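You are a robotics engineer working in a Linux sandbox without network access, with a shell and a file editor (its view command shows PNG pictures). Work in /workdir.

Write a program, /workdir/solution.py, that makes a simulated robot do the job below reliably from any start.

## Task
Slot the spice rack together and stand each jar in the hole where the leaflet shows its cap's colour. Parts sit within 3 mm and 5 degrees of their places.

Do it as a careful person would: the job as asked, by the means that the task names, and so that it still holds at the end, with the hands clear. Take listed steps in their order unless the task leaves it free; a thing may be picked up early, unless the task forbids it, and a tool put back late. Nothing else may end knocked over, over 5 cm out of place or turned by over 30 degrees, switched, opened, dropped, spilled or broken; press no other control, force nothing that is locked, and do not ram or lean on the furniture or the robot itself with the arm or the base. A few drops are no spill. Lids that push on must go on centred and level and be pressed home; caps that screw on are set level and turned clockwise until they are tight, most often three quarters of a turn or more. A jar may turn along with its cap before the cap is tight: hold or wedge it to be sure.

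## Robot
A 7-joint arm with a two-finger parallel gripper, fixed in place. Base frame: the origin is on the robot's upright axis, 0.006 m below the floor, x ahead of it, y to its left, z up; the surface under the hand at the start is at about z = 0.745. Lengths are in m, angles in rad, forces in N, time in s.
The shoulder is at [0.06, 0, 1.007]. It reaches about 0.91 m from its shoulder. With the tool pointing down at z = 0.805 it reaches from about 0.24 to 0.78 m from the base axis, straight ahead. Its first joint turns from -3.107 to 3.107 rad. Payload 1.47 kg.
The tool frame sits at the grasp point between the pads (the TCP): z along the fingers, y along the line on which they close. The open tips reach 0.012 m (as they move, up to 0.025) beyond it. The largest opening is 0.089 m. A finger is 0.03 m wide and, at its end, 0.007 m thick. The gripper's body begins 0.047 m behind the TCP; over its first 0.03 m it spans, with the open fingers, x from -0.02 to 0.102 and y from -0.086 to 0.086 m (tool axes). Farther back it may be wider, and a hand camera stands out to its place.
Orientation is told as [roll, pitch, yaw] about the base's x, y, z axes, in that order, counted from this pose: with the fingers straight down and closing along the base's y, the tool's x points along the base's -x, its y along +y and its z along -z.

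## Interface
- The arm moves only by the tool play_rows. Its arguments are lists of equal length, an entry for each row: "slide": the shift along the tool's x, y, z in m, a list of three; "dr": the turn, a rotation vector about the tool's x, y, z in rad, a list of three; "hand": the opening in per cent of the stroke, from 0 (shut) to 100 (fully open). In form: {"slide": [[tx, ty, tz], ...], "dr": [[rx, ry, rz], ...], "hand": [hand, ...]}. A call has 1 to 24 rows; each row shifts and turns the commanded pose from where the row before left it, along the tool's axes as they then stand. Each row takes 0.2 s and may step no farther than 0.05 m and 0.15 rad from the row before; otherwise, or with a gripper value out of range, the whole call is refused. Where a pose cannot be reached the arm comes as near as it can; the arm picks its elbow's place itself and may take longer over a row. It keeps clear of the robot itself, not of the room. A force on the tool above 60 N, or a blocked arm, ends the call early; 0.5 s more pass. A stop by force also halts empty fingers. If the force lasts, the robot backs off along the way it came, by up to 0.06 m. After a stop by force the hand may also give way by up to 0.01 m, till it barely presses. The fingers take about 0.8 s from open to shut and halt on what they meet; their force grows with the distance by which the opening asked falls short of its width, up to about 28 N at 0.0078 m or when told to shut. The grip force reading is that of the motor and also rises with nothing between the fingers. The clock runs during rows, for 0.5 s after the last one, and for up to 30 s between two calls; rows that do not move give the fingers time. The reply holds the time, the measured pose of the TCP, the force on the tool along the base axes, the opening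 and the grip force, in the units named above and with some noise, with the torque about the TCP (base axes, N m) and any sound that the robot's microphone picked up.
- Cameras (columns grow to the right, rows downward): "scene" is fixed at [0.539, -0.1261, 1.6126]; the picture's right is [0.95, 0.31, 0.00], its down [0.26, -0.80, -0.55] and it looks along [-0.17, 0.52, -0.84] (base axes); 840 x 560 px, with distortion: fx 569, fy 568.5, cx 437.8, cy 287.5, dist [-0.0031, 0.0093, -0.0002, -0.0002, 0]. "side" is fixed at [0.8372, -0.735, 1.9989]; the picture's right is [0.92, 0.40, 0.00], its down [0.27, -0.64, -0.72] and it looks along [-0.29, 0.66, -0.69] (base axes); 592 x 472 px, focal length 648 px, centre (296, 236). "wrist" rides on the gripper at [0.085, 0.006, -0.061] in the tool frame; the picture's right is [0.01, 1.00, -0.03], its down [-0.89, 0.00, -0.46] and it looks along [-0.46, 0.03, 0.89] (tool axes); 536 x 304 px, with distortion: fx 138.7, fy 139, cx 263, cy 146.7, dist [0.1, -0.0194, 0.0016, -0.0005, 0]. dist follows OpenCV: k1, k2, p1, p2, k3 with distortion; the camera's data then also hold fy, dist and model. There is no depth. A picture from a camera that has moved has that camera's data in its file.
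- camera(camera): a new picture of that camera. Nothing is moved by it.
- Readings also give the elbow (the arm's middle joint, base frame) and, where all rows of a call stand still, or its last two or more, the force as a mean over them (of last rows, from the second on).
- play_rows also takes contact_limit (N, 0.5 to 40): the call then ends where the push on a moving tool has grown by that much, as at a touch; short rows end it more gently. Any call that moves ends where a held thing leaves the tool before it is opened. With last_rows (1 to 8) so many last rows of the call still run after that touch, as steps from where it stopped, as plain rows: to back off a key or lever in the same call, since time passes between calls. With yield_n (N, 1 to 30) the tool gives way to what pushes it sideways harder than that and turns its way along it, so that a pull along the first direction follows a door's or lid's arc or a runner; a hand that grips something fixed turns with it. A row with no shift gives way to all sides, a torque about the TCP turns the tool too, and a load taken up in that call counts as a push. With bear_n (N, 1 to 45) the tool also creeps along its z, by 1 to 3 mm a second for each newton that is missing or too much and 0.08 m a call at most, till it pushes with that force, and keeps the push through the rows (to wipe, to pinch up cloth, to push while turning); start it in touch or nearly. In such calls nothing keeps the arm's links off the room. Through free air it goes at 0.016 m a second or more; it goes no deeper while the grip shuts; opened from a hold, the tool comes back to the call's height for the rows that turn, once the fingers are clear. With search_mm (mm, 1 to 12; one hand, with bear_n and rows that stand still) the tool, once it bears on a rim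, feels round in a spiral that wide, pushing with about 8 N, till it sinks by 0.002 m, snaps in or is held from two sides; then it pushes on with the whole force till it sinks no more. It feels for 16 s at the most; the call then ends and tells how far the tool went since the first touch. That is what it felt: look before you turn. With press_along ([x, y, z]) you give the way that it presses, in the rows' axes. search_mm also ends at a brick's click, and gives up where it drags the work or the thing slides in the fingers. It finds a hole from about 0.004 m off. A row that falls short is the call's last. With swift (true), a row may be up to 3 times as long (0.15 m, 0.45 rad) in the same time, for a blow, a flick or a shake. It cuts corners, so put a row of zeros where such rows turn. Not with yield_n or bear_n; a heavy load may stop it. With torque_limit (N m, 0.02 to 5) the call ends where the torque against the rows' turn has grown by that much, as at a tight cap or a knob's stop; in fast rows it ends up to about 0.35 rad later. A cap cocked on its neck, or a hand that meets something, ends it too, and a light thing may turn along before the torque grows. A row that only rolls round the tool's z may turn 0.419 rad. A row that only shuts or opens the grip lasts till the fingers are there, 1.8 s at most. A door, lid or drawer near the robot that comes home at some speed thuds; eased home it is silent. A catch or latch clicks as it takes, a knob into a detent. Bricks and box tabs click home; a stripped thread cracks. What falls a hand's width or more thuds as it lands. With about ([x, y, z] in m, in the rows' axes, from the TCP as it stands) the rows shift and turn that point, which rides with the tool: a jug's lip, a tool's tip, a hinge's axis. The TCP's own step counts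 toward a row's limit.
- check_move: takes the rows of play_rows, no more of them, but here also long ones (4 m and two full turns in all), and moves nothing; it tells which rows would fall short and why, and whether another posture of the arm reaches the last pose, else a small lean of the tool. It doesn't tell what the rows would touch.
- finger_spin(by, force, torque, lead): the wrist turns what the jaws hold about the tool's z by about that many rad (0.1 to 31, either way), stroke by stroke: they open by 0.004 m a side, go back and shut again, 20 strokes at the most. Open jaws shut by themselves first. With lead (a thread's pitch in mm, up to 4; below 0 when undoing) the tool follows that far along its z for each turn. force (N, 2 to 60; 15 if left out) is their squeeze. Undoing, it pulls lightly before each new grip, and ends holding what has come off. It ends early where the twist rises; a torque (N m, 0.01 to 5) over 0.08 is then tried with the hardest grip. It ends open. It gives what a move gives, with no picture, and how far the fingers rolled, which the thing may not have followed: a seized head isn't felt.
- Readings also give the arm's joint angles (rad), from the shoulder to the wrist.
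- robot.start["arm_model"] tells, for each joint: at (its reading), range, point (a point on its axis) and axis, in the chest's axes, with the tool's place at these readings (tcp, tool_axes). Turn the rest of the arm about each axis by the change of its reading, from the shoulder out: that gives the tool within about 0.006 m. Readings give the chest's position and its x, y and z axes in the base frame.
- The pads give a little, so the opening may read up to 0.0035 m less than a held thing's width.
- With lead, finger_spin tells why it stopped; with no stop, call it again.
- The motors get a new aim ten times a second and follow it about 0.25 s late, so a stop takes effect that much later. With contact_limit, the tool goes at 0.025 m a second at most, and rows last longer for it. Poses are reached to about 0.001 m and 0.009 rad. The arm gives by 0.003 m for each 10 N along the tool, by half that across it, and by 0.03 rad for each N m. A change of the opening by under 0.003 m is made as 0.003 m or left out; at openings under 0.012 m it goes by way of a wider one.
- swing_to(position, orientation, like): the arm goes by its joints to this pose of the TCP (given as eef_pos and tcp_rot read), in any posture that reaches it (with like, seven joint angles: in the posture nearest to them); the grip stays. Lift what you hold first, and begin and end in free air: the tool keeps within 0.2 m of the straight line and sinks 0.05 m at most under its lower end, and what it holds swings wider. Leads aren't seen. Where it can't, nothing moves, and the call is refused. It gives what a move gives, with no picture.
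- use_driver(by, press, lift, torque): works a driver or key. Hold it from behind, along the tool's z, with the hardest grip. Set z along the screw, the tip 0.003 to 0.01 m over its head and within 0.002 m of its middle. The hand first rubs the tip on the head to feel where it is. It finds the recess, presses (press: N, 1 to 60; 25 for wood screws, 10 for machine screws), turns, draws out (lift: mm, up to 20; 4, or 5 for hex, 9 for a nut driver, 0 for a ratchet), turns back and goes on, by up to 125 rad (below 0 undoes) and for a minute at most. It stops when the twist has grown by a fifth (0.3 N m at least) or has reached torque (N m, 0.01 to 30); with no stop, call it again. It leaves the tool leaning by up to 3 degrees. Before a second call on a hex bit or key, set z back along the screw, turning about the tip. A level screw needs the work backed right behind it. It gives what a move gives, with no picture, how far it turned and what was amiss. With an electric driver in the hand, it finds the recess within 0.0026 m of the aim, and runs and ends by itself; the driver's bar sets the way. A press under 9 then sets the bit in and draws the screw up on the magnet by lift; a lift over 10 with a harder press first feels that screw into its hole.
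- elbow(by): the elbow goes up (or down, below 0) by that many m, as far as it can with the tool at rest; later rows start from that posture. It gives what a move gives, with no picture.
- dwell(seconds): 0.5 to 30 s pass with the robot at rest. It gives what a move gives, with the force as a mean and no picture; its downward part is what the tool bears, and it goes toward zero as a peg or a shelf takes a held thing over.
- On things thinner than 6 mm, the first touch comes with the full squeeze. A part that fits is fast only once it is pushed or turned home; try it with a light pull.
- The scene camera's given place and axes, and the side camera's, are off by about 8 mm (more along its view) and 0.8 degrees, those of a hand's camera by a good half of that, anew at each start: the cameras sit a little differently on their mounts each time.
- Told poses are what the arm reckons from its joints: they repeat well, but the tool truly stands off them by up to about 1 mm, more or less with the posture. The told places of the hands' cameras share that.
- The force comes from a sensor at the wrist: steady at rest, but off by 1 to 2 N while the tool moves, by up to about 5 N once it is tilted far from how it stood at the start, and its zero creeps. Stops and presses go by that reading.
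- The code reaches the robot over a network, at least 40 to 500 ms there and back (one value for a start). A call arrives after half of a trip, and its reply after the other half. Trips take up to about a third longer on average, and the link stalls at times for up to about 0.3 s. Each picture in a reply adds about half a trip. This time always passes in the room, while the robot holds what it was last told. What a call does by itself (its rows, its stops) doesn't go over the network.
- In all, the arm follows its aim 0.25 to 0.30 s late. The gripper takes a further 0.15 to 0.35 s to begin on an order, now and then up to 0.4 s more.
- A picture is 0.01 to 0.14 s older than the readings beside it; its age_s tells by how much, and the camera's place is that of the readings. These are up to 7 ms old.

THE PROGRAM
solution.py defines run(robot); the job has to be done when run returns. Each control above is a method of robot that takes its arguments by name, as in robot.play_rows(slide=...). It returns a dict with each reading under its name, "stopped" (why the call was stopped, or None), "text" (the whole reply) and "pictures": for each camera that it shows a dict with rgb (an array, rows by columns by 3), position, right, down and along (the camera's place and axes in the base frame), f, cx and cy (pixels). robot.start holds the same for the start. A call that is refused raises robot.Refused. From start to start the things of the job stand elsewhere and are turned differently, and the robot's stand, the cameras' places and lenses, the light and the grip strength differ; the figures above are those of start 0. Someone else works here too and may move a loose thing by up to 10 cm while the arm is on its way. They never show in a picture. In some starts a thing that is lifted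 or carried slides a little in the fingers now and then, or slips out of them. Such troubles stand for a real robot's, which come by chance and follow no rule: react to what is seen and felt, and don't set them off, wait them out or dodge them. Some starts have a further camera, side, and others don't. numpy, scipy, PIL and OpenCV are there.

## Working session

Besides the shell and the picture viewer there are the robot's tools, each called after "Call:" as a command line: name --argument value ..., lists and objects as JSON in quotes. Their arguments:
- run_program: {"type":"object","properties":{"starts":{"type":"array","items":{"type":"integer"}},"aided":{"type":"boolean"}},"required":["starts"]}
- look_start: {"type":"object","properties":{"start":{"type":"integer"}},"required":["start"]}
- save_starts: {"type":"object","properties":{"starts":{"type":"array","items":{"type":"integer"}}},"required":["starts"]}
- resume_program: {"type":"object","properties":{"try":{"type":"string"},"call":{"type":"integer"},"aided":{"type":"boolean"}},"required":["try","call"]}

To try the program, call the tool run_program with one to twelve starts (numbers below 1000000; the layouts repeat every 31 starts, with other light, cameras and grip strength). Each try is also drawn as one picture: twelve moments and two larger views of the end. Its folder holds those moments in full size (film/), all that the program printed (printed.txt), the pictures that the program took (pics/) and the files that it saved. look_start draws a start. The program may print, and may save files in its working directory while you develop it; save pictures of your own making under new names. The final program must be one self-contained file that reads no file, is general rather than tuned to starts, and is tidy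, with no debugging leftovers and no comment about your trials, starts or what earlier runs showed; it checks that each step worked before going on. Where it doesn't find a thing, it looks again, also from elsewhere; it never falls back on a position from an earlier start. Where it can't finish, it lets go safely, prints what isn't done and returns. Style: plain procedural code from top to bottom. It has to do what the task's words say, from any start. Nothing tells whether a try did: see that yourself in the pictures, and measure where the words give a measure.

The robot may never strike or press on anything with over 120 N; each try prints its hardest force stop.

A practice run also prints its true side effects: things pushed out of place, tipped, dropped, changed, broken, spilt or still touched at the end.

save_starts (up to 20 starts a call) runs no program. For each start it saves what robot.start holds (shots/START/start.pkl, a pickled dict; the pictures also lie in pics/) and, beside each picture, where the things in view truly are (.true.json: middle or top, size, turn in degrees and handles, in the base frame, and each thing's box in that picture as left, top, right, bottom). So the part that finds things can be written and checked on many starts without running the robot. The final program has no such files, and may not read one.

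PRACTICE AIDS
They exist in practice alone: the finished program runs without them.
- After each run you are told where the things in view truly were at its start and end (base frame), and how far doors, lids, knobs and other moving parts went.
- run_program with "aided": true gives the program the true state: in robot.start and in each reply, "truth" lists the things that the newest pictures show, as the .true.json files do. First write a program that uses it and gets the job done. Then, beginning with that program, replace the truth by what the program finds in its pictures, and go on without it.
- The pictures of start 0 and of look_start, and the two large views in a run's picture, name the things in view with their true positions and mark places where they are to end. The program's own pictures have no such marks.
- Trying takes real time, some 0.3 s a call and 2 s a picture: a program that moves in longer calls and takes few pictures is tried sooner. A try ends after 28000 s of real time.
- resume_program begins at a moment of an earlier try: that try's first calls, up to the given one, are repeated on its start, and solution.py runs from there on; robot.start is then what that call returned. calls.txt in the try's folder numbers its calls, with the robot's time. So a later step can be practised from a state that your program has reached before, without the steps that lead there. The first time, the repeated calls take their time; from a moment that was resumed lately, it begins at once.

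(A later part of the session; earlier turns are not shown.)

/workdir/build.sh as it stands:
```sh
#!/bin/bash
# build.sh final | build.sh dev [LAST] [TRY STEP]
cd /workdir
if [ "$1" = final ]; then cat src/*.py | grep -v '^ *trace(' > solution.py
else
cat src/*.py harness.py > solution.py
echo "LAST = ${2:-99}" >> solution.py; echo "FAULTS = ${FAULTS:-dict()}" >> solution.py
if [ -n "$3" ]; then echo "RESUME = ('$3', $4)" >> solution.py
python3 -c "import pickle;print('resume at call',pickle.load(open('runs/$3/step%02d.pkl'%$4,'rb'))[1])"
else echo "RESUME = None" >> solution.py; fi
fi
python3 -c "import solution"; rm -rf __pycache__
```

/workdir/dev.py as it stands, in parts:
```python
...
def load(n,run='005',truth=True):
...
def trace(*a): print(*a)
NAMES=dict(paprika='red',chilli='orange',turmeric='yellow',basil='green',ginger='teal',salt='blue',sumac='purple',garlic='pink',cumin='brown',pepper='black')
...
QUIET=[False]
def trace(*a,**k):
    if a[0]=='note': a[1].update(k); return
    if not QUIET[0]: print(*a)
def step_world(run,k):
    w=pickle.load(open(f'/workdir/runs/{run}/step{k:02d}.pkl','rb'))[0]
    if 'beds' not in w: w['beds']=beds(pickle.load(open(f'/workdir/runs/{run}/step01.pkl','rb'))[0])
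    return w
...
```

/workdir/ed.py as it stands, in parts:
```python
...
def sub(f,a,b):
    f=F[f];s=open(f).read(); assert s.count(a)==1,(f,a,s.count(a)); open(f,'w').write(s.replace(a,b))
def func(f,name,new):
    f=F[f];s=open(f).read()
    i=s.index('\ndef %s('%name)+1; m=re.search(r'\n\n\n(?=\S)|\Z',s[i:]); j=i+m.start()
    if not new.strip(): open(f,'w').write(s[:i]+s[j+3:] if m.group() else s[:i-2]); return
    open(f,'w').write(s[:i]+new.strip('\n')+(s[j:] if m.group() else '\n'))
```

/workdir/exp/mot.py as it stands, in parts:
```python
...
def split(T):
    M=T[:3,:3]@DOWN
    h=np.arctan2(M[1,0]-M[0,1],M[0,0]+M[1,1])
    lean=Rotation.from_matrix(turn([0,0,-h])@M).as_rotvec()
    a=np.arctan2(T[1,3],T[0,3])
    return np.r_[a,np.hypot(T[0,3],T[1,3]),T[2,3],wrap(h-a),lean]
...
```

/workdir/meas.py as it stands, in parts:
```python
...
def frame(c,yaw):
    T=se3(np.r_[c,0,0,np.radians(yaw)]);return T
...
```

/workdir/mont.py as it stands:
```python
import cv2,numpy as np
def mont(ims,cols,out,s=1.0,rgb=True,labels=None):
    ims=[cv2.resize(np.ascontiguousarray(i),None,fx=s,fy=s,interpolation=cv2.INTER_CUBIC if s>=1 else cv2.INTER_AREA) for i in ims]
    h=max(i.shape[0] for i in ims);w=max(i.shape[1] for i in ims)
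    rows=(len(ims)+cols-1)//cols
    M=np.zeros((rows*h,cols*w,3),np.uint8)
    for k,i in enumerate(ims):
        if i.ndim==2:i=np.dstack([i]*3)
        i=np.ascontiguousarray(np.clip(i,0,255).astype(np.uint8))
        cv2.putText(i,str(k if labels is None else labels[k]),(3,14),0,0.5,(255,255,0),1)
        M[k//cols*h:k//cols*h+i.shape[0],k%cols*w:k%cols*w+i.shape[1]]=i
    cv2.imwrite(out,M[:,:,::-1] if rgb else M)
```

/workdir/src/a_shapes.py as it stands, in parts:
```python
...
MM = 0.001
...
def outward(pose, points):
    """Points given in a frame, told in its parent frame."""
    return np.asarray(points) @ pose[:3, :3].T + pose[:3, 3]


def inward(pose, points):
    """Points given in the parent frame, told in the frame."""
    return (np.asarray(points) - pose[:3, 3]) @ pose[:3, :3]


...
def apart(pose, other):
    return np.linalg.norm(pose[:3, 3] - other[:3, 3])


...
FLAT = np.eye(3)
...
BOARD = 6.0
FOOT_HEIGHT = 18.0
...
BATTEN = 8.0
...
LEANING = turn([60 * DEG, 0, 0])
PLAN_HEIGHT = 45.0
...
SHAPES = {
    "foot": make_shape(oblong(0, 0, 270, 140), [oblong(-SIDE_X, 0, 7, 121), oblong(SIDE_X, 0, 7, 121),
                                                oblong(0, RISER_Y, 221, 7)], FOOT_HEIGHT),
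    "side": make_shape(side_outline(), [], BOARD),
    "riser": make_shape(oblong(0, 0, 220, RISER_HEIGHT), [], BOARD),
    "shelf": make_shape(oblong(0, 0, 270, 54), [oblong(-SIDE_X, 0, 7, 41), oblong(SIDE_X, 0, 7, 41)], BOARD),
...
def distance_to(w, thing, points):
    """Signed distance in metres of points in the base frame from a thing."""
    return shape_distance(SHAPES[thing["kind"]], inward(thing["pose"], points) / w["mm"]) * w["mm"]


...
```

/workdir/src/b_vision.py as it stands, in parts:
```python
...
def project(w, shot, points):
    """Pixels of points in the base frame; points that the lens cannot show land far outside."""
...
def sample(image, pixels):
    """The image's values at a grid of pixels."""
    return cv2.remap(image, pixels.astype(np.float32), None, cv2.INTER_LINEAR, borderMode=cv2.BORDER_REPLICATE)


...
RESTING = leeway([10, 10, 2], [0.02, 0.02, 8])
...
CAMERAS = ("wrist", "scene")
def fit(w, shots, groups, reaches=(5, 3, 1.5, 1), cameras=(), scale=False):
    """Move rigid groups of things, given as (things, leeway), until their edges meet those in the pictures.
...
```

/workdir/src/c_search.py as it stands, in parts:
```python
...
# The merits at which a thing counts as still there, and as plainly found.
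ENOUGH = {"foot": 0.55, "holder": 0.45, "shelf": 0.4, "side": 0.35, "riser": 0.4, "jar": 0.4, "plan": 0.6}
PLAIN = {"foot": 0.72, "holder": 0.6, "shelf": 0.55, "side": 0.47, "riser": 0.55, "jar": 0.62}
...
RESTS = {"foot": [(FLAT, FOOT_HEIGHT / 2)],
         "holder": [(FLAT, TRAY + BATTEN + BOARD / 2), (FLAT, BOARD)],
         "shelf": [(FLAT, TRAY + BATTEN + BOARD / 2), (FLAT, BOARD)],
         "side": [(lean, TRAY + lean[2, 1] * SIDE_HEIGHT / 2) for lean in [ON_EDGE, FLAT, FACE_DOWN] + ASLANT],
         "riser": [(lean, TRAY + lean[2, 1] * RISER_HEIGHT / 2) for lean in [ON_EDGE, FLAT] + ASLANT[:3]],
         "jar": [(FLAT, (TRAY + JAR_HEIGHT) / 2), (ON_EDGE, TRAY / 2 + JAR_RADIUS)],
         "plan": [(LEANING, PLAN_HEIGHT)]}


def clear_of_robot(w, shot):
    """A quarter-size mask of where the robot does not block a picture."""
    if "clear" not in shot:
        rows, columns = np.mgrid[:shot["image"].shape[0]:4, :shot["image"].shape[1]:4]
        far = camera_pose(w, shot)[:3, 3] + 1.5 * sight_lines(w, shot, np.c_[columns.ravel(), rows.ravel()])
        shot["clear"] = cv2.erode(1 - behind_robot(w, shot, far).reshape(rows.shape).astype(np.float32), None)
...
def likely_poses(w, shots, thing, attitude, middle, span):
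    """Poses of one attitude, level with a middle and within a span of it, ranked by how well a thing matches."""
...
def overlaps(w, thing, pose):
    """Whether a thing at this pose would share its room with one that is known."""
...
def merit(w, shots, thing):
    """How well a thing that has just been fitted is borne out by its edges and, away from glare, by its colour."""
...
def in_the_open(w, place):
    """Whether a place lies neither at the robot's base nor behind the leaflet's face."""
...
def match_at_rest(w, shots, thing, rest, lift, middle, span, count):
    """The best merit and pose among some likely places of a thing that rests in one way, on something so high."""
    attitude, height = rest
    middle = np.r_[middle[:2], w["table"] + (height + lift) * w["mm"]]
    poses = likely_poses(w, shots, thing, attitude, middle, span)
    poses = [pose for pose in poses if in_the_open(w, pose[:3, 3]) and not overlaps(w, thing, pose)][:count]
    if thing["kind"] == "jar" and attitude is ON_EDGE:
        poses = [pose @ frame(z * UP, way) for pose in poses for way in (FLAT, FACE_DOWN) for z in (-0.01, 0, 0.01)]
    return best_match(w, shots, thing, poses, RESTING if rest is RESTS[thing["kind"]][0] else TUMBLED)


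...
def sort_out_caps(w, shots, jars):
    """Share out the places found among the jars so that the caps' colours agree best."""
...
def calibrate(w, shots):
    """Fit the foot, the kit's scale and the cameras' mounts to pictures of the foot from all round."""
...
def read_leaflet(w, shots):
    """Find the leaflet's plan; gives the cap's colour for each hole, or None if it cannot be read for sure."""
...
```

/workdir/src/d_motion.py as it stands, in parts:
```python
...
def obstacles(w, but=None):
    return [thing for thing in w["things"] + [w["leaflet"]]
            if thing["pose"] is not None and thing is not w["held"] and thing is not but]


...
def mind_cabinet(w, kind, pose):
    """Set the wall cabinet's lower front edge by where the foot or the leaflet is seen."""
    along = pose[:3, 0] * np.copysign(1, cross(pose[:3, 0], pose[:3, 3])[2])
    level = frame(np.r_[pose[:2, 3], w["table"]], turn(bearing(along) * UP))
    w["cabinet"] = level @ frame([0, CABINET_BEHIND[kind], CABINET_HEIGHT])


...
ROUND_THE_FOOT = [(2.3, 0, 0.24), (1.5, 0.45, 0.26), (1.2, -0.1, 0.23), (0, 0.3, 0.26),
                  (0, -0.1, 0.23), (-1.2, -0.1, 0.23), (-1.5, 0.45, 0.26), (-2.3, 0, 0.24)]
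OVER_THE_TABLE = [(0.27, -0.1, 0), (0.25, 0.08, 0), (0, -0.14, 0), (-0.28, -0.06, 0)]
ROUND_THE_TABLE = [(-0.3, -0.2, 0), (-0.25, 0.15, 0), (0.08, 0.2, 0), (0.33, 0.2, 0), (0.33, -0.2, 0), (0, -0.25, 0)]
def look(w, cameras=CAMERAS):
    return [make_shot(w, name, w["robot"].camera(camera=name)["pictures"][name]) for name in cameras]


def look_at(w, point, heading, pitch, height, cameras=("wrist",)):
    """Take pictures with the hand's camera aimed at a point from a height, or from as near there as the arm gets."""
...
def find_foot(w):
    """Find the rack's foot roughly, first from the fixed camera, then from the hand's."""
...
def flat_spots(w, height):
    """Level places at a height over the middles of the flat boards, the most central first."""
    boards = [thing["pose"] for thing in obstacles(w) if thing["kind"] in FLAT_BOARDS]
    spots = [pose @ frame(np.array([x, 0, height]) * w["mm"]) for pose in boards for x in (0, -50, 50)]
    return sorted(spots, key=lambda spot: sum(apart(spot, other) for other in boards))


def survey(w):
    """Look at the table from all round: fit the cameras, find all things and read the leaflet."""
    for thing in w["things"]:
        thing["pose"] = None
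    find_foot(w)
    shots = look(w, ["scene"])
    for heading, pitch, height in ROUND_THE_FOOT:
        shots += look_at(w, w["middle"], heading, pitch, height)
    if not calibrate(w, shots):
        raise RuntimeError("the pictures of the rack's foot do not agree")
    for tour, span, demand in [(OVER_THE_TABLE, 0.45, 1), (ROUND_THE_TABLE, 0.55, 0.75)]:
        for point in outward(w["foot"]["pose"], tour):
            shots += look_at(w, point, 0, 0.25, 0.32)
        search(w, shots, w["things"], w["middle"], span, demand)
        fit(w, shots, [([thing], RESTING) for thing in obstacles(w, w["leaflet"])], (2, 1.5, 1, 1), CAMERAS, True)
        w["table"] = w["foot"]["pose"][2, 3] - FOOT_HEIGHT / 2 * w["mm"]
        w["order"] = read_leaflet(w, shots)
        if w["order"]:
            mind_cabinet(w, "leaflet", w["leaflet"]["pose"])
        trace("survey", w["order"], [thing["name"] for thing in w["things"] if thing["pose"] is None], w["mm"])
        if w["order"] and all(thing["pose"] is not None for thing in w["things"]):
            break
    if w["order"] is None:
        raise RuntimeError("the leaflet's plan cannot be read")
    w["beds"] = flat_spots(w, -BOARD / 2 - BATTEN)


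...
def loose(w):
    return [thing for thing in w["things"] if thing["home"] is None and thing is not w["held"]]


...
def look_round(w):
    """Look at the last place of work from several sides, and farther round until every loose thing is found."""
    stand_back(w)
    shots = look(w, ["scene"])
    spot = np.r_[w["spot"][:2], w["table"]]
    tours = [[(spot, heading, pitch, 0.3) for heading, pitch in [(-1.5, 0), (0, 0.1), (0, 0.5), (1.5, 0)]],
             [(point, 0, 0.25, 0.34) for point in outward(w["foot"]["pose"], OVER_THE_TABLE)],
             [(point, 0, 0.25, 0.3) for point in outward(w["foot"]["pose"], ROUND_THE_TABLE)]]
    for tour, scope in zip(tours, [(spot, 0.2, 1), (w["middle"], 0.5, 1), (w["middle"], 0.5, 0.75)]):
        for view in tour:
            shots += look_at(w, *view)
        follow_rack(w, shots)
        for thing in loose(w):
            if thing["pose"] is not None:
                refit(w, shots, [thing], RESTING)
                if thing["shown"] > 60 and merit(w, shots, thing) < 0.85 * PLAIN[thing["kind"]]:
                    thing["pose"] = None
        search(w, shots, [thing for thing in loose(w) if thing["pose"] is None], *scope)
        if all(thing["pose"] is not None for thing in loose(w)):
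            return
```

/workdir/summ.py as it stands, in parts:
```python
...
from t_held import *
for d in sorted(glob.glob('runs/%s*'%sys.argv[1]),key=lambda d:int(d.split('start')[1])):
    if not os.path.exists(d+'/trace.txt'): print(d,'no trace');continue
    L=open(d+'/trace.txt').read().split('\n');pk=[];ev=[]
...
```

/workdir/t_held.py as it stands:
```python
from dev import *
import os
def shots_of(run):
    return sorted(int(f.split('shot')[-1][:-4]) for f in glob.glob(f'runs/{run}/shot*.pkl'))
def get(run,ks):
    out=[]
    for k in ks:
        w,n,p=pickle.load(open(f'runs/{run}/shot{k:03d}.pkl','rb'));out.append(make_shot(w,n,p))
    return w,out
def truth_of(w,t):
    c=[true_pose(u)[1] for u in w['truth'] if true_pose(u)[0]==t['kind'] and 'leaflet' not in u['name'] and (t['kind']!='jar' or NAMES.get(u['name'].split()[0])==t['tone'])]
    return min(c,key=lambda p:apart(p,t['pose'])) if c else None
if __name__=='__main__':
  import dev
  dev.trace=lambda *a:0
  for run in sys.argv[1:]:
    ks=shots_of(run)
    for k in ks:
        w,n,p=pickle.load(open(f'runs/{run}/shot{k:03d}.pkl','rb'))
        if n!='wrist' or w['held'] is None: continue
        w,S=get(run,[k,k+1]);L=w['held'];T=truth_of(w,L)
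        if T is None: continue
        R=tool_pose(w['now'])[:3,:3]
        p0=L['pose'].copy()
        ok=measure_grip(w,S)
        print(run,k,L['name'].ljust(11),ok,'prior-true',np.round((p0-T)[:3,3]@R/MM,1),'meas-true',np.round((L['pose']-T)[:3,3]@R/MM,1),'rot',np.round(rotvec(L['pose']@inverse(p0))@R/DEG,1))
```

```bash
cd /workdir && cat ed.py; grep -n "overlaps\|in_the_open" src/*.py t_*.py | cut -c1-160; python3 - <<'E'
from t_held import *
w=pickle.load(open('runs/047_start146/shot029.pkl','rb'))[0]
print([t for t in w['truth'] if 'leaf' in t['name']], [t['name'] for t in w['truth']])
E
ls shots | head -3; grep -l leaflet shots/*/pics/*.true.json | head -3
```

```text
import re
F={k:'/workdir/src/'+v for k,v in dict(a='a_shapes.py',b='b_vision.py',c='c_search.py',d='d_motion.py',e='e_task.py').items()};F['h']='/workdir/harness.py'
def sub(f,a,b):
    f=F[f];s=open(f).read(); assert s.count(a)==1,(f,a,s.count(a)); open(f,'w').write(s.replace(a,b))
def func(f,name,new):
    f=F[f];s=open(f).read()
    i=s.index('\ndef %s('%name)+1; m=re.search(r'\n\n\n(?=\S)|\Z',s[i:]); j=i+m.start()
    if not new.strip(): open(f,'w').write(s[:i]+s[j+3:] if m.group() else s[:i-2]); return
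    open(f,'w').write(s[:i]+new.strip('\n')+(s[j:] if m.group() else '\n'))
src/c_search.py:127:def overlaps(w, thing, pose):
src/c_search.py:184:        if not overlaps(w, thing, thing["pose"]):
src/c_search.py:191:def in_the_open(w, place):
src/c_search.py:205:    poses = [pose for pose in poses if in_the_open(w, pose[:3, 3]) and not overlaps(w, thing, pose)][:count]
t_146.py:10:    print([ (i,np.round(p[:3,3],3).tolist()) for i,p in enumerate(P) if not overlaps(w,jar,p)][:20])
[] ['spice rack foot', 'stepped side', 'jar holder', 'stepped side', 'jar holder', 'riser board', 'step shelf', 'basil jar', 'chilli jar', 'cumin jar', 'sumac jar', 'ginger jar', 'paprika jar', 'garlic jar', 'salt jar', 'turmeric jar']
0
1
10
```

```bash
cd /workdir && cat > /tmp/t.py <<'E'
import sys;sys.path.insert(0,'/workdir')
from t_held import *
run='047_start146'
w=step_world(run,1);_,S=get(run,[4]);s=S[0]
xs=np.arange(-0.3,0.3,0.001);ys=np.arange(0.22,-0.22,-0.001)
G=outward(w['leaflet']['pose'],np.stack(np.meshgrid(xs,ys,0.0),-1)[:,:,0])
im=np.clip(sample(s['image'],project(w,s,G))*170,0,255).astype(np.uint8)
cv2.rectangle(im,(300-230,220-165),(300+230,220+165),(255,0,0),1)
mont([im],1,'v/a.png')
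E
python3 /tmp/t.py
```

```text
(no output)
```

View /workdir/v/a.png

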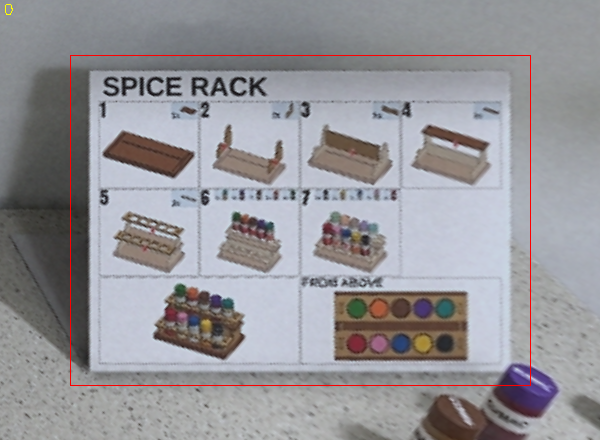

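```bash
cd /workdir && cp -r src /workdir/exp/src_047 && cat > /tmp/e.py <<'E'
import sys;sys.path.insert(0,'/workdir')
from ed import *
func('c','overlaps','''
def has_room(w, thing, pose):
    """Whether a thing at this pose would be clear of the robot's base, of known things and of the leaflet's stand."""
    shape = SHAPES[thing["kind"]]
    flat = shape["inner"]
    points = outward(pose, np.vstack([np.c_[flat, np.full(len(flat), z * shape["half"][2])]
                                      for z in (-0.5, 0, 0.5)]) * w["mm"])
    inside = [distance_to(w, other, points) < 0
              for other in w["things"] if other is not thing and other["pose"] is not None]
    if w["leaflet"]["pose"] is not None and thing["kind"] != "plan":
        x, _, z = inward(w["leaflet"]["pose"], points).T
        inside.append((np.abs(x) < 0.9 * SHAPES["leaflet"]["half"][0] * w["mm"]) & (z < 0))
    return np.hypot(*pose[:2, 3]) > 0.2 and all(np.mean(part) <= 0.08 for part in inside)
''')
func('c','in_the_open','')
sub('c','if not overlaps(w, thing, thing["pose"]):','if has_room(w, thing, thing["pose"]):')
sub('c','''    poses = likely_poses(w, shots, thing, attitude, middle, span)
    poses = [pose for pose in poses if in_the_open(w, pose[:3, 3]) and not overlaps(w, thing, pose)][:count]
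''','''    poses = [pose for pose in likely_poses(w, shots, thing, attitude, middle, span) if has_room(w, thing, pose)][:count]
''')
func('c','search','''
def search(w, shots, things, middle, span, sweeps):
    """Find those of the things whose places are unknown, the plain cases first."""
    for demand, rests, lifts, count in sweeps:
        for thing in things:
            if thing["pose"] is None:
                matches = [match_at_rest(w, shots, thing, rest, lift, middle, span, count)
                           for rest in RESTS[thing["kind"]][:rests] for lift in lifts]
                found, pose = max(matches, key=lambda match: match[0])
                thing["pose"] = pose if found > demand * PLAIN[thing["kind"]] else None
        sort_out_caps(w, shots, [thing for thing in things if thing["kind"] == "jar"])
''')
sub('c','''         "plan": [(LEANING, PLAN_HEIGHT)]}
''','''         "plan": [(LEANING, PLAN_HEIGHT)]}

# A search goes in sweeps: the share of a plain merit that will do, how many of the rests are tried, how much higher
# than usual a thing may rest, and how many likely places are tried for each.
QUICK = [(1, 1, [0], 3)]
THOROUGH = QUICK + [(1, None, [-4, 4, 15], 6), (1, None, [0, 8, 20], 16)]
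LENIENT = THOROUGH[:2] + [(0.75, None, [0, 8, 20], 16)]
''')
sub('d','''    for tour, span, demand in [(OVER_THE_TABLE, 0.45, 1), (ROUND_THE_TABLE, 0.55, 0.75)]:
        for point in outward(w["foot"]["pose"], tour):
            shots += look_at(w, point, 0, 0.25, 0.32)
        search(w, shots, w["things"], w["middle"], span, demand)
''','''    for tour, span, sweeps in [(OVER_THE_TABLE, 0.45, QUICK), ([], 0.45, THOROUGH), (ROUND_THE_TABLE, 0.55, LENIENT)]:
        for point in tour:
            shots += look_at(w, outward(w["foot"]["pose"], point), 0, 0.25, 0.32)
        search(w, shots, w["things"], w["middle"], span, sweeps)
''')
sub('d','w["order"] = read_leaflet(w, shots)\n','w["order"] = read_leaflet(w, shots) or w["order"]\n')
sub('d','''    for tour, scope in zip(tours, [(spot, 0.2, 1), (w["middle"], 0.5, 1), (w["middle"], 0.5, 0.75)]):
''','''    for tour, scope in zip(tours, [(spot, 0.2, THOROUGH), (w["middle"], 0.5, THOROUGH), (w["middle"], 0.5, LENIENT)]):
''')
E
python3 /tmp/e.py && cat > t_survey.py <<'E'
"""t_survey.py PREFIX : replay the survey's first two stages on saved shots"""
from t_held import *
import dev,re
from multiprocessing import Pool
def one(d):
    run=d[5:];log=[];t0=time.process_time()
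    dev.trace=lambda *a,**k:log.append(a)
    try: c=int(re.search(r'\[(\d+)\] survey',open(d+'/trace.txt').read())[1])
    except Exception: return run,'no data'
    w,S=get(run,[k for k in shots_of(run) if 2<k<=c])
    order=['foot','side','riser','holder','shelf','jar'];w['things'].sort(key=lambda t:order.index(t['kind']))
    for stage,sweeps in enumerate([QUICK,THOROUGH]):
        search(w,S,w['things'],w['middle'],0.45,sweeps)
        fit(w,S,[([t],RESTING) for t in obstacles(w,w['leaflet'])],(2,1.5,1,1),CAMERAS,True)
        w["table"] = w["foot"]["pose"][2, 3] - FOOT_HEIGHT / 2 * w["mm"]
        w['order']=read_leaflet(w,S) or w['order']
        if w['order'] and all(t['pose'] is not None for t in w['things']): break
    bad=[];lo={}
    want=[NAMES[u['name'].split()[0]] for u in w['truth'] if u['name'].endswith(' jar')]
    ok=w['order'] is not None and [c for c in w['order'] if c in want]==want
    for t in w['things']:
        if t['pose'] is None: bad.append(t['name']+' NONE');continue
        T=truth_of(w,t)
        if T is not None and apart(T,t['pose'])>0.003: bad.append('%s %.0f'%(t['name'],apart(T,t['pose'])/MM))
        lo[t['kind'][:2]]=min(lo.get(t['kind'][:2],1),round(float(merit(w,S,t)),2))
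    return run,stage,'order',ok,len(want),bad,*lo.values(),'plan',[a[4][:2] for a in log if a[1]=='plan'][-1],'%.0fs'%(time.process_time()-t0)
if __name__=='__main__':
    cv2.setNumThreads(1)
    for r in Pool(2).imap(one,[d for a in sys.argv[1:] for d in sorted(glob.glob('runs/%s*'%a))]): print(*r,flush=True)
E
for d in runs/*; do n=$(ls $d | grep -c '^shot'); [ $n -gt 0 ] && [ -f $d/shot007.pkl ] && echo -n "${d#runs/} "; done; df -h /workdir | tail -1
```

```text
008_start1 009_start13 012_start6 013_start0 013_start1 013_start11 013_start5 013_start8 014_start0 018_start34 019_start33 020_start41 022_start17 022_start18 023_start20 023_start21 023_start42 023_start44 023_start45 024_start20 024_start42 026_start41 036_start100 036_start103 036_start94 047_start146 /dev/vda        252G   12G   70G  15% /
```

```bash
cd /workdir && OMP_NUM_THREADS=1 OPENBLAS_NUM_THREADS=1 timeout 570 python3 t_survey.py 047_start146 036_start100 036_start103 036_start94 026_start41 024_start20 024_start42 022_start17 022_start18 023_start21 023_start44 023_start45 2>&1 | tail -30
```

```text
047_start146 1 order True 9 [] 0.89 0.73 0.86 0.76 0.76 0.79 plan [0.92 0.7 ] 37s
036_start100 0 order True 9 [] 0.85 0.71 0.82 0.74 0.84 0.75 plan [0.89 0.66] 27s
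036_start103 1 order True 9 [] 0.86 0.67 0.85 0.82 0.75 0.75 plan [0.88 0.65] 53s
036_start94 0 order True 9 [] 0.88 0.76 0.73 0.82 0.77 0.71 plan [0.91 0.66] 29s
026_start41 1 order True 9 [] 0.89 0.76 0.87 0.83 0.76 0.74 plan [0.9  0.68] 50s
024_start20 0 order True 9 [] 0.87 0.72 0.86 0.82 0.86 0.65 plan [0.9  0.69] 27s
024_start42 1 order True 9 [] 0.87 0.72 0.86 0.77 0.73 0.67 plan [0.88 0.54] 34s
022_start17 1 order True 9 ['brown jar 10'] 0.89 0.81 0.83 0.85 0.9 0.63 plan [0.9  0.64] 35s
022_start18 1 order True 9 [] 0.87 0.69 0.85 0.84 0.82 0.71 plan [0.91 0.69] 35s
023_start21 0 order True 9 [] 0.9 0.79 0.9 0.78 0.86 0.8 plan [0.92 0.53] 28s
023_start44 0 order True 9 [] 0.88 0.74 0.82 0.83 0.75 0.76 plan [0.9 0.7] 26s
023_start45 0 order True 9 [] 0.88 0.74 0.83 0.84 0.89 0.79 plan [0.89 0.68] 29s
```

```bash
cd /workdir && grep -h "match plan" runs/*/trace.txt | awk '{print $6}' | tr -d '[' | sort -n | uniq -c | tr '\n' ' '; echo; grep -E "brown" runs/022_start17/trace.txt | head -20; cat > /tmp/t.py <<'E'
import sys;sys.path.insert(0,'/workdir')
from t_held import *
import re
run='022_start17';d='runs/'+run
c=int(re.search(r'\[(\d+)\] survey',open(d+'/trace.txt').read())[1])
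w,S=get(run,[k for k in shots_of(run) if 2<k<=c])
order=['foot','side','riser','holder','shelf','jar'];w['things'].sort(key=lambda t:order.index(t['kind']))
QUIET[0]=True
search(w,S,w['things'],w['middle'],0.45,QUICK)
fit(w,S,[([t],RESTING) for t in obstacles(w,w['leaflet'])],(2,1.5,1,1),CAMERAS,True)
w["table"] = w["foot"]["pose"][2, 3] - FOOT_HEIGHT / 2 * w["mm"]
QUIET[0]=False
pickle.dump((w,S),open('/tmp/w17.pkl','wb'))
search(w,S,w['things'],w['middle'],0.45,THOROUGH)
j=[t for t in w['things'] if t['name']=='brown jar'][0];T=truth_of(w,j)
print(j['pose'],T,inward(j['pose'],T[:3,3])/MM,w['table'])
E
python3 /tmp/t.py
```

```text
      9        1 0.09       1 0.11       1 0.23       2 0.24       1 0.24]       4 0.25       2 0.27       1 0.27]       1 0.32       1 0.33]       2 0.34       1 0.36]       1 0.4       1 0.66]       1 0.67       1 0.7       1 0.84       1 0.85       4 0.86       4 0.87       9 0.88       9 0.89       6 0.9      17 0.91       4 0.92       3 0.93       2 0.94 
[32] match brown jar 3 1 [0.67 0.29 0.21 0.  ]
[32] survey ['green', 'orange', 'brown', 'blue', 'teal', 'red', 'yellow', 'purple', 'pink', 'black'] [] 0.0010560511190235537
[261] STEP 9 brown jar real 680 cpu 82 sim 597 [0.12, 0.237, 0.244, 1.759, -0.065, 1.152, -1.044]
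[261] plan brown jar direct rank 0 gap 12.0 there 11.7 slack 0.02 take [-0.17  0.7   0.82 -0.05 -0.   -0.  ] leave [ 0.25  0.53  0.89  1.18 -0.    0.  ]
[264] refit brown jar 1.24 [114] [-1.   1.5 -0. ] [0. 0. 0.]
[273] refit brown jar 0.4 [61] [ 0.7 -0.1  4.2] [-0.  -0.5 -0. ]
[273] refit brown jar 1.43 [72] [ 4.2 -0.3 -7.3] [ 0.1  1.2 -0. ]
[280] refit brown jar 1.84 [72] [-0.3  0.6 -0.6] [1.2 1.  0. ]
[280] sits brown jar [ 0.5 -0.1 -1.4] [-1.3 -0.8 -0. ]
[426] refit brown jar 1.96 [173] [ 0.8 -2.1  1.1] [-1.9 -1.4 -0. ]
[426] sits brown jar [ 0.1  2.1 -0.4] [ 0.7  0.3 -0. ]
match black jar 3 1 [0.88 0.25 0.11 0.  ]
[[-0.922 -0.388 -0.     0.75 ]
 [ 0.388 -0.922  0.    -0.119]
 [-0.     0.     1.     0.788]
 [ 0.     0.     0.     1.   ]] [[ 0.857 -0.515  0.     0.755]
 [ 0.515  0.857  0.    -0.125]
 [ 0.     0.     1.     0.782]
 [ 0.     0.     0.     1.   ]] [-6.873  3.528 -6.124] 0.737205604220531
```

```bash
cd /workdir && grep "match plan" runs/*/trace.txt | grep -E "\[0\.(6|7)" | head; cat > /tmp/e.py <<'E'
import sys;sys.path.insert(0,'/workdir')
from ed import *
sub('c','QUICK = [(1, 1, [0], 3)]','QUICK = [(1.15, 1, [0], 3)]')
E
python3 /tmp/e.py; OMP_NUM_THREADS=1 OPENBLAS_NUM_THREADS=1 timeout 570 python3 t_survey.py 047_start146 036_start100 036_start103 036_start94 026_start41 024_start20 024_start42 022_start17 022_start18 023_start21 023_start44 023_start45 018 019 2>&1 | tail -30; cat t_fallen.py
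```

```text
047_start146 1 order True 9 [] 0.89 0.73 0.86 0.76 0.76 0.79 plan [0.92 0.7 ] 38s
036_start100 1 order True 9 [] 0.85 0.71 0.82 0.74 0.84 0.75 plan [0.89 0.66] 34s
036_start103 1 order True 9 [] 0.86 0.67 0.85 0.82 0.75 0.74 plan [0.88 0.65] 74s
036_start94 0 order True 9 [] 0.88 0.76 0.73 0.82 0.77 0.71 plan [0.91 0.66] 27s
026_start41 1 order True 9 [] 0.89 0.76 0.87 0.83 0.76 0.74 plan [0.9  0.68] 52s
024_start20 1 order True 9 [] 0.87 0.72 0.86 0.82 0.86 0.65 plan [0.9  0.69] 70s
024_start42 1 order True 9 [] 0.87 0.72 0.86 0.77 0.73 0.67 plan [0.88 0.54] 55s
022_start17 1 order True 9 ['brown jar 10'] 0.89 0.81 0.83 0.85 0.9 0.63 plan [0.9  0.64] 37s
022_start18 1 order True 9 [] 0.87 0.69 0.85 0.84 0.82 0.71 plan [0.91 0.69] 80s
023_start21 0 order True 9 [] 0.9 0.79 0.9 0.78 0.86 0.8 plan [0.92 0.53] 29s
023_start44 0 order True 9 [] 0.88 0.74 0.82 0.83 0.75 0.76 plan [0.9 0.7] 28s
023_start45 0 order True 9 [] 0.88 0.74 0.83 0.84 0.89 0.79 plan [0.89 0.68] 29s
018_start34 0 order True 9 ['side 4'] 0.91 0.64 0.84 0.8 0.83 0.76 plan [0.91 0.7 ] 29s
018_start35 1 order True 9 [] 0.85 0.65 0.86 0.8 0.82 0.75 plan [0.9  0.69] 34s
019_start33 1 order True 9 [] 0.91 0.74 0.85 0.82 0.79 0.77 plan [0.92 0.69] 38s
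019_start36 0 order True 9 [] 0.89 0.81 0.87 0.78 0.88 0.79 plan [0.92 0.7 ] 30s
019_start39 1 order True 9 [] 0.87 0.72 0.84 0.83 0.79 0.69 plan [0.89 0.68] 56s
# replays the first tour of look_round after each dropped board
from t_held import *
import dev,re
dev.trace=lambda *a,**k:0
for d in sorted(glob.glob('runs/*/trace.txt')):
    R=d.split('/')[1]
    if R<'017' or (sys.argv[1:] and not any(R.startswith(a) for a in sys.argv[1:])): continue
    for l in open(d):
        m=re.search(r'\[(\d+)\] (?:SETBACK.* the (side|riser|shelf|holder) has slipped|INJECT drop (side|riser|shelf|holder))',l)
        if not m: continue
        k=int(m[1]);name=m[2] or m[3];ks=[j for j in shots_of(R) if j>k][:5]
        if len(ks)<5: continue
        w,S=get(R,ks);t0=time.time()
        T=[u for j in ks for u in pickle.load(open(f'runs/{R}/shot{j:03d}.pkl','rb'))[0]['truth'] or [] if KIND.get(u['name'])==name]
        follow_rack(w,S)
        for t in loose(w):
            if t['pose'] is not None:
                refit(w,S,[t],RESTING)
                if t['shown']>60 and merit(w,S,t)<0.85*PLAIN[t['kind']]: t['pose']=None
        L=[t for t in loose(w) if t['pose'] is None]
        search(w,S,L,np.r_[w['spot'][:2],w['table']],0.2,1)
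        for t in L:
            if t['kind']!=name: print(R,k,'  also',t['name'],t['pose'] is not None);continue
            if t['pose'] is None: print(R,k,name,'NONE',{u['tilt'] for u in T});continue
            fit(w,S,[([t],TUMBLED)],(1,));u=min(T,key=lambda u:np.linalg.norm(u['centre']-t['pose'][:3,3]))
            print(R,k,name,'err %.1f'%(np.linalg.norm(u['centre']-t['pose'][:3,3])/MM),'tilt',u['tilt'],'merit %.2f support %.2f shown %d'%(merit(w,S,t),t['support'],t['shown']),'%.0fs'%(time.time()-t0),flush=True)
            step=[s for s in open_steps(w) if s[0]==name][0];t0=time.time();p=plan_move(w,t,home_pose(w,step[1]))
            print('    plan',p and ('direct' if p['direct'] else 'STOP',p['rank'],round(p['gap']/MM,1),np.round(to_polar(p['take'])[:6],2),np.round(to_polar(p['leave'])[:6],2)),'%.0fs'%(time.time()-t0))
            pickle.dump((w,[i for i,x in enumerate(w['things']) if x is t][0]),open(f'/tmp/fallen_{R}_{k}.pkl','wb'))
```

```bash
cd /workdir && python3 /tmp/t.py; cat > /tmp/t2.py <<'E'
import sys;sys.path.insert(0,'/workdir')
from t_held import *
w,S=pickle.load(open('/tmp/w17.pkl','rb'))
j=[t for t in w['things'] if t['name']=='brown jar'][0]
print(w['middle'],j['pose'])
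T=frame([0.755,-0.125,0.782]);j['pose']=T;fit(w,S,[([j],RESTING)],(6,4,2,1));print(merit(w,S,j),j['pose'][:3,3],j['shown'])
j['pose']=None
for lift in (-4,0,4):
    P=likely_poses(w,S,j,FLAT,np.r_[w['middle'][:2],w['table']+(RESTS['jar'][0][1]+lift)*w['mm']],0.45)
    print(lift,[np.round(p[:3,3],3).tolist() for p in P if apart(p,T)<0.03])
E
python3 /tmp/t2.py
```

```text
match teal jar 3 1 [0.89 0.51 0.   0.  ]
match black jar 3 1 [0.88 0.24 0.1  0.  ]
[[-0.922 -0.388 -0.     0.75 ]
 [ 0.388 -0.922  0.    -0.119]
 [-0.     0.     1.     0.788]
 [ 0.     0.     0.     1.   ]] [[ 0.857 -0.515  0.     0.755]
 [ 0.515  0.857  0.    -0.125]
 [ 0.     0.     1.     0.782]
 [ 0.     0.     0.     1.   ]] [-6.855  3.535 -6.154] 0.7372485640715215
[0.506 0.134 0.766] [[-0.922 -0.388 -0.     0.75 ]
 [ 0.388 -0.922  0.    -0.119]
 [-0.     0.     1.     0.788]
 [ 0.     0.     0.     1.   ]]
0.8637369083813299 [ 0.756 -0.125  0.783] 190
-4 [[0.755, -0.127, 0.782]]
0 [[0.755, -0.124, 0.786]]
4 [[0.749, -0.118, 0.791]]
```

```bash
cd /workdir && cat > /tmp/e.py <<'E'
import sys;sys.path.insert(0,'/workdir')
from ed import *
func('d','survey','''
def take_stock(w, shots, span, sweeps):
    """Find all loose things anew, fit the cameras to them and read the leaflet. Gives whether nothing is missing."""
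    for thing in loose(w):
        thing["pose"] = None
    search(w, shots, loose(w), w["middle"], span, sweeps)
    fit(w, shots, [([thing], RESTING) for thing in obstacles(w, w["leaflet"])], (2, 1.5, 1, 1), CAMERAS, True)
    w["table"] = w["foot"]["pose"][2, 3] - FOOT_HEIGHT / 2 * w["mm"]
    w["order"] = read_leaflet(w, shots) or w["order"]
    trace("survey", w["order"], [thing["name"] for thing in w["things"] if thing["pose"] is None], w["mm"])
    return w["order"] is not None and all(thing["pose"] is not None for thing in w["things"])


def survey(w):
    """Look at the table from all round: fit the cameras, find all things and read the leaflet."""
    for thing in w["things"]:
        thing["pose"] = None
    find_foot(w)
    shots = look(w, ["scene"])
    for heading, pitch, height in ROUND_THE_FOOT:
        shots += look_at(w, w["middle"], heading, pitch, height)
    if not calibrate(w, shots):
        raise RuntimeError("the pictures of the rack's foot do not agree")
    for point in outward(w["foot"]["pose"], OVER_THE_TABLE):
        shots += look_at(w, point, 0, 0.25, 0.32)
    take_stock(w, shots, 0.45, QUICK)
    if not take_stock(w, shots, 0.45, THOROUGH):
        for point in outward(w["foot"]["pose"], ROUND_THE_TABLE):
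            shots += look_at(w, point, 0, 0.25, 0.32)
        take_stock(w, shots, 0.55, LENIENT)
    if w["order"] is None:
        raise RuntimeError("the leaflet's plan cannot be read")
    w["beds"] = flat_spots(w, -BOARD / 2 - BATTEN)
''')
sub('c','"jar": 0.4, "plan": 0.6}','"jar": 0.4, "plan": 0.7}')
s=open('t_survey.py').read()
i=s.index('    for stage');j=s.index('    bad=[]')
s=s[:i]+"    take_stock(w,S,0.45,QUICK);stage=take_stock(w,S,0.45,THOROUGH)\n"+s[j:]
open('t_survey.py','w').write(s)
s=open('t_fallen.py').read().replace(",0.2,1)",",0.2,THOROUGH)");open('t_fallen.py','w').write(s)
E
python3 /tmp/e.py; OMP_NUM_THREADS=1 OPENBLAS_NUM_THREADS=1 python3 t_survey.py 047_start146 036_start100 036_start103 036_start94 026_start41 024_start20 024_start42 022_start17 022_start18 023_start21 023_start44 023_start45 018 019 2>&1 | tail -30
```

```text
Still running in the background as job /tmp/bash_jobs.1000/a6593f678087 (pid 7486).
```

```bash
cd /workdir && cat > /tmp/e.py <<'E'
import sys;sys.path.insert(0,'/workdir')
from ed import *
sub('d','''    w["order"] = read_leaflet(w, shots) or w["order"]
''','''    w["order"] = read_leaflet(w, shots) or w["order"]
    if w["order"]:
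        mind_cabinet(w, "leaflet", w["leaflet"]["pose"])
''')
E
python3 /tmp/e.py; cat t_slips.py; grep -H "slipped" runs/*/trace.txt | cut -c1-110 | tail -50; ls runs/*/trace.txt | wc -l
```

```text
from t_held import *
import re
for d in sorted(glob.glob('runs/*/trace.txt')):
    R=d.split('/')[1];plan=''
    if R<(sys.argv[1:] or ['0'])[0]: continue
    for l in open(d):
        if '] plan' in l: plan=l
        if 'gripped' in l: g=int(l[1:l.index(']')])
        m=re.search(r'\[(\d+)\] (?:SETBACK.* the (.*) has slipped|INJECT drop (\w+ jar) (\S+))',l)
        if not m: continue
        k=int(m[1]);name=m[2] or m[3];ks=shots_of(R)
        def tr(js):
            for j in js:
                T=pickle.load(open(f'runs/{R}/shot{j:03d}.pkl','rb'))[0]['truth'] or []
                c=[u for u in T if (KIND.get(u['name']) or NAMES.get(u['name'].split()[0],'')+' jar')==name]
                if c: return c
        a=tr([j for j in ks if j<g][::-1][:4]);b=tr([j for j in ks if j>k][:5]);c=tr([j for j in ks if j>k][4:7])
        s=' '.join('moved %3.0f tilt %d->%d'%(np.linalg.norm(np.subtract(x['centre'],y['centre']))/MM,x['tilt'],y['tilt']) for x,y in zip(a or [],b or []))
        print(R,'nat' if m[2] else 'inj '+m[4],name.ljust(10),'call+%d'%(k-g),re.search(r'rank \d+',plan)[0],s,'| later %.0f'%(np.linalg.norm(np.subtract(b[0]['centre'],c[0]['centre']))/MM) if b and c else '')
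runs/013_start7/trace.txt:[197] SETBACK free_hands the purple jar has slipped out of the fingers
runs/013_start7/trace.txt:[255] SETBACK the brown jar has slipped out of the fingers
runs/014_start15/trace.txt:[94] SETBACK the riser has slipped out of the fingers
runs/014_start15/trace.txt:[212] SETBACK the purple jar has slipped out of the fingers
runs/019_start33/trace.txt:[351] SETBACK the holder has slipped out of the fingers
runs/019_start33/trace.txt:[757] SETBACK the black jar has slipped out of the fingers
runs/023_start20/trace.txt:[148] SETBACK the holder has slipped out of the fingers
runs/023_start20/trace.txt:[192] SETBACK the holder has slipped out of the fingers
runs/023_start20/trace.txt:[381] SETBACK the blue jar has slipped out of the fingers
runs/023_start42/trace.txt:[255] SETBACK the brown jar has slipped out of the fingers
runs/023_start42/trace.txt:[277] SETBACK the brown jar has slipped out of the fingers
runs/023_start42/trace.txt:[370] SETBACK the red jar has slipped out of the fingers
runs/023_start42/trace.txt:[468] SETBACK the black jar has slipped out of the fingers
runs/023_start65/trace.txt:[339] SETBACK the pink jar has slipped out of the fingers
runs/024_start42/trace.txt:[39] SETBACK the side has slipped out of the fingers
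runs/027_start40/trace.txt:[92] SETBACK the riser has slipped out of the fingers
runs/028_start40/trace.txt:[65] SETBACK the side has slipped out of the fingers
runs/029_start38/trace.txt:[92] SETBACK the riser has slipped out of the fingers
runs/029_start38/trace.txt:[114] SETBACK the riser has slipped out of the fingers
runs/032_start38/trace.txt:[112] SETBACK the riser has slipped out of the fingers
runs/032_start39/trace.txt:[92] SETBACK the riser has slipped out of the fingers
runs/032_start40/trace.txt:[168] SETBACK the side has slipped out of the fingers
runs/036_start100/trace.txt:[201] SETBACK the purple jar has slipped out of the fingers
runs/047_start164/trace.txt:[158] SETBACK the holder has slipped out of the fingers
84
```

```bash
cd /workdir && cat /tmp/bash_jobs.1000/a6593f678087/stdout; python3 t_slips.py 019 2>&1 | tail -30; ls runs/046_start164 | head; ls -la runs/046_start164/film | head -5
```

```text
047_start146 True order True 9 [] 0.89 0.73 0.86 0.76 0.76 0.79 plan [0.92 0.7 ] 60s
036_start100 True order True 9 [] 0.85 0.71 0.82 0.74 0.84 0.75 plan [0.89 0.66] 53s
036_start103 True order True 9 [] 0.86 0.67 0.85 0.82 0.75 0.75 plan [0.88 0.65] 91s
036_start94 True order True 9 [] 0.88 0.76 0.73 0.82 0.77 0.71 plan [0.91 0.66] 56s
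026_start41 True order True 9 [] 0.89 0.76 0.87 0.83 0.76 0.74 plan [0.9  0.68] 69s
024_start20 True order True 9 [] 0.87 0.72 0.86 0.82 0.86 0.65 plan [0.9  0.69] 107s
024_start42 True order True 9 [] 0.87 0.72 0.86 0.77 0.73 0.67 plan [0.88 0.55] 73s
022_start17 True order True 9 [] 0.89 0.81 0.83 0.85 0.9 0.8 plan [0.9  0.64] 68s
022_start18 True order True 9 [] 0.87 0.69 0.85 0.84 0.82 0.71 plan [0.91 0.69] 91s
023_start21 True order True 9 [] 0.9 0.79 0.9 0.77 0.86 0.8 plan [0.93 0.52] 57s
023_start44 True order True 9 [] 0.88 0.73 0.83 0.83 0.74 0.76 plan [0.9  0.71] 54s
023_start45 True order True 9 [] 0.88 0.74 0.83 0.84 0.89 0.81 plan [0.89 0.67] 56s
018_start34 True order True 9 [] 0.91 0.76 0.84 0.8 0.83 0.76 plan [0.91 0.71] 57s
018_start35 True order True 9 [] 0.85 0.65 0.86 0.8 0.82 0.74 plan [0.9  0.68] 85s
019_start33 True order True 9 [] 0.91 0.74 0.85 0.82 0.79 0.77 plan [0.92 0.69] 76s
019_start36 True order True 9 [] 0.89 0.81 0.86 0.78 0.88 0.79 plan [0.92 0.7 ] 55s
019_start39 True order True 9 [] 0.87 0.72 0.84 0.83 0.79 0.7 plan [0.89 0.68] 99s
019_start33 nat holder     call+2 rank 0 moved   0 tilt 0->0 moved   4 tilt 0->0 | later 0
019_start33 inj 0.055 green jar  call+1 rank 0 moved   0 tilt 0->0 | later 0
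019_start33 inj 0.067 brown jar  call+1 rank 3 moved  33 tilt 0->90 | later 0
019_start33 inj 0.057 black jar  call+1 rank 3  
019_start33 nat black jar  call+2 rank 12  
023_start20 nat holder     call+1 rank 0 moved   0 tilt 0->0 moved   0 tilt 0->0 | later 0
023_start20 nat holder     call+2 rank 0 moved  16 tilt 0->6 moved   0 tilt 0->0 | later 0
023_start20 nat blue jar   call+2 rank 2 moved 67628 tilt 0->79 | later 0
023_start42 nat brown jar  call+1 rank 0 moved  56 tilt 0->90 | later 0
023_start42 nat brown jar  call+2 rank 14 moved   6 tilt 90->90 | later 0
023_start42 nat red jar    call+1 rank 0 moved   6 tilt 0->0 | later 0
023_start42 nat black jar  call+1 rank 3  
023_start65 nat pink jar   call+1 rank 2 moved   2 tilt 0->0 | later 0
024_start42 nat side       call+2 rank 0 moved   4 tilt 0->5 moved 112 tilt 0->57 | later 0
027_start40 nat riser      call+1 rank 0 moved   1 tilt 0->0 | later 0
028_start40 nat side       call+2 rank 0 moved   1 tilt 0->0 moved   0 tilt 0->0 | later 0
029_start38 nat riser      call+1 rank 0 moved   2 tilt 0->0 | later 0
029_start38 nat riser      call+2 rank 1 moved   1 tilt 0->0 | later 0
032_start38 nat riser      call+2 rank 13 moved   7 tilt 90->90 | later 0
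032_start39 nat riser      call+1 rank 1 moved   0 tilt 0->0 | later 0
032_start40 nat side       call+2 rank 12 moved   0 tilt 0->0 moved  57 tilt 90->90 | later 0
036_start100 nat purple jar call+1 rank 0 moved   1 tilt 0->0 | later 0
047_start164 nat holder     call+1 rank 0 moved   1 tilt 0->0 moved   0 tilt 0->0 | later 0ls: cannot access 'runs/046_start164/film': No such file or directory
```

```bash
cd /workdir && FAULTS="dict(riser=1,tilt=9,carry=0.03)" ./build.sh dev 3 && cat summ.py ev.sh
```

```text
"""summ.py RUNPREFIX : compact summary of traces, and the end state against the truth of the last shots"""
import re
from t_held import *
for d in sorted(glob.glob('runs/%s*'%sys.argv[1]),key=lambda d:int(d.split('start')[1])):
    if not os.path.exists(d+'/trace.txt'): print(d,'no trace');continue
    L=open(d+'/trace.txt').read().split('\n');pk=[];ev=[]
    for l in L:
        if 'STEP' in l: pk.append(0)
        if 'peck False' in l: pk[-1]+=1
        if re.search('INJECT|SETBACK|STOPPED|FORCE|REFUSED|CRASH|SOUND|Error',l) or ('survey' in l and '] []' not in l): ev.append('   s%d '%len(pk)+l[:130])
    run=d.split('/')[1];ks=shots_of(run);T={};w=None
    for k in ks[-5:]:
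        w=pickle.load(open(f'{d}/shot{k:03d}.pkl','rb'))[0]
        if w['truth'] and (not T or len(w['truth'])>=len(T)): T=w['truth']
    res=''
    if T and w['order']:
        w=dict(w,mm=T[0]['size'][0]/270,foot=dict(pose=true_pose(T[0])[1]),things=[]);E=[]
        for name,home,_ in steps(w):
            c=[true_pose(u)[1] for u in T if (KIND.get(u['name']) or NAMES.get(u['name'].split()[0],'')+' jar')==name]
            if c: E.append((min(apart(p,home_pose(w,home)) for p in c)/MM,name))
        res='scale %.2f worst %.1f %s of %d'%(w['mm']/MM,*max(E),len(E))+' tilt %d'%max(u['tilt'] for u in T if 'leaflet' not in u['name'])
    print(run,res,'pecks',pk,[l for l in L if 'END' in l])
    ev=[e for i,e in enumerate(ev) if e.split('] ')[-1] not in [x.split('] ')[-1] for x in ev[max(0,i-6):i]][:-1] and 'laid' not in e and 'injected' not in e]
    for e in ev[:int(sys.argv[2]) if sys.argv[2:] else 12]: print(e)
#!/bin/bash
for d in runs/$1*; do echo == $d; grep "\] plan\|gripped\|SETBACK\|INJECT\|dragged\|STOPPED\|FORCE\|SOUND\|too high\|touched" $d/trace.txt | grep -v "injected drop" | sed 's/  */ /g; s/there.*take/take/; s/\(gripped [^ ]* [^ ]* [^]]*]\).*/\1/' | sed "s, rank , r,; s,the fingers ,,; s,take.*,," | cut -c1-${2:-130}; done
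```

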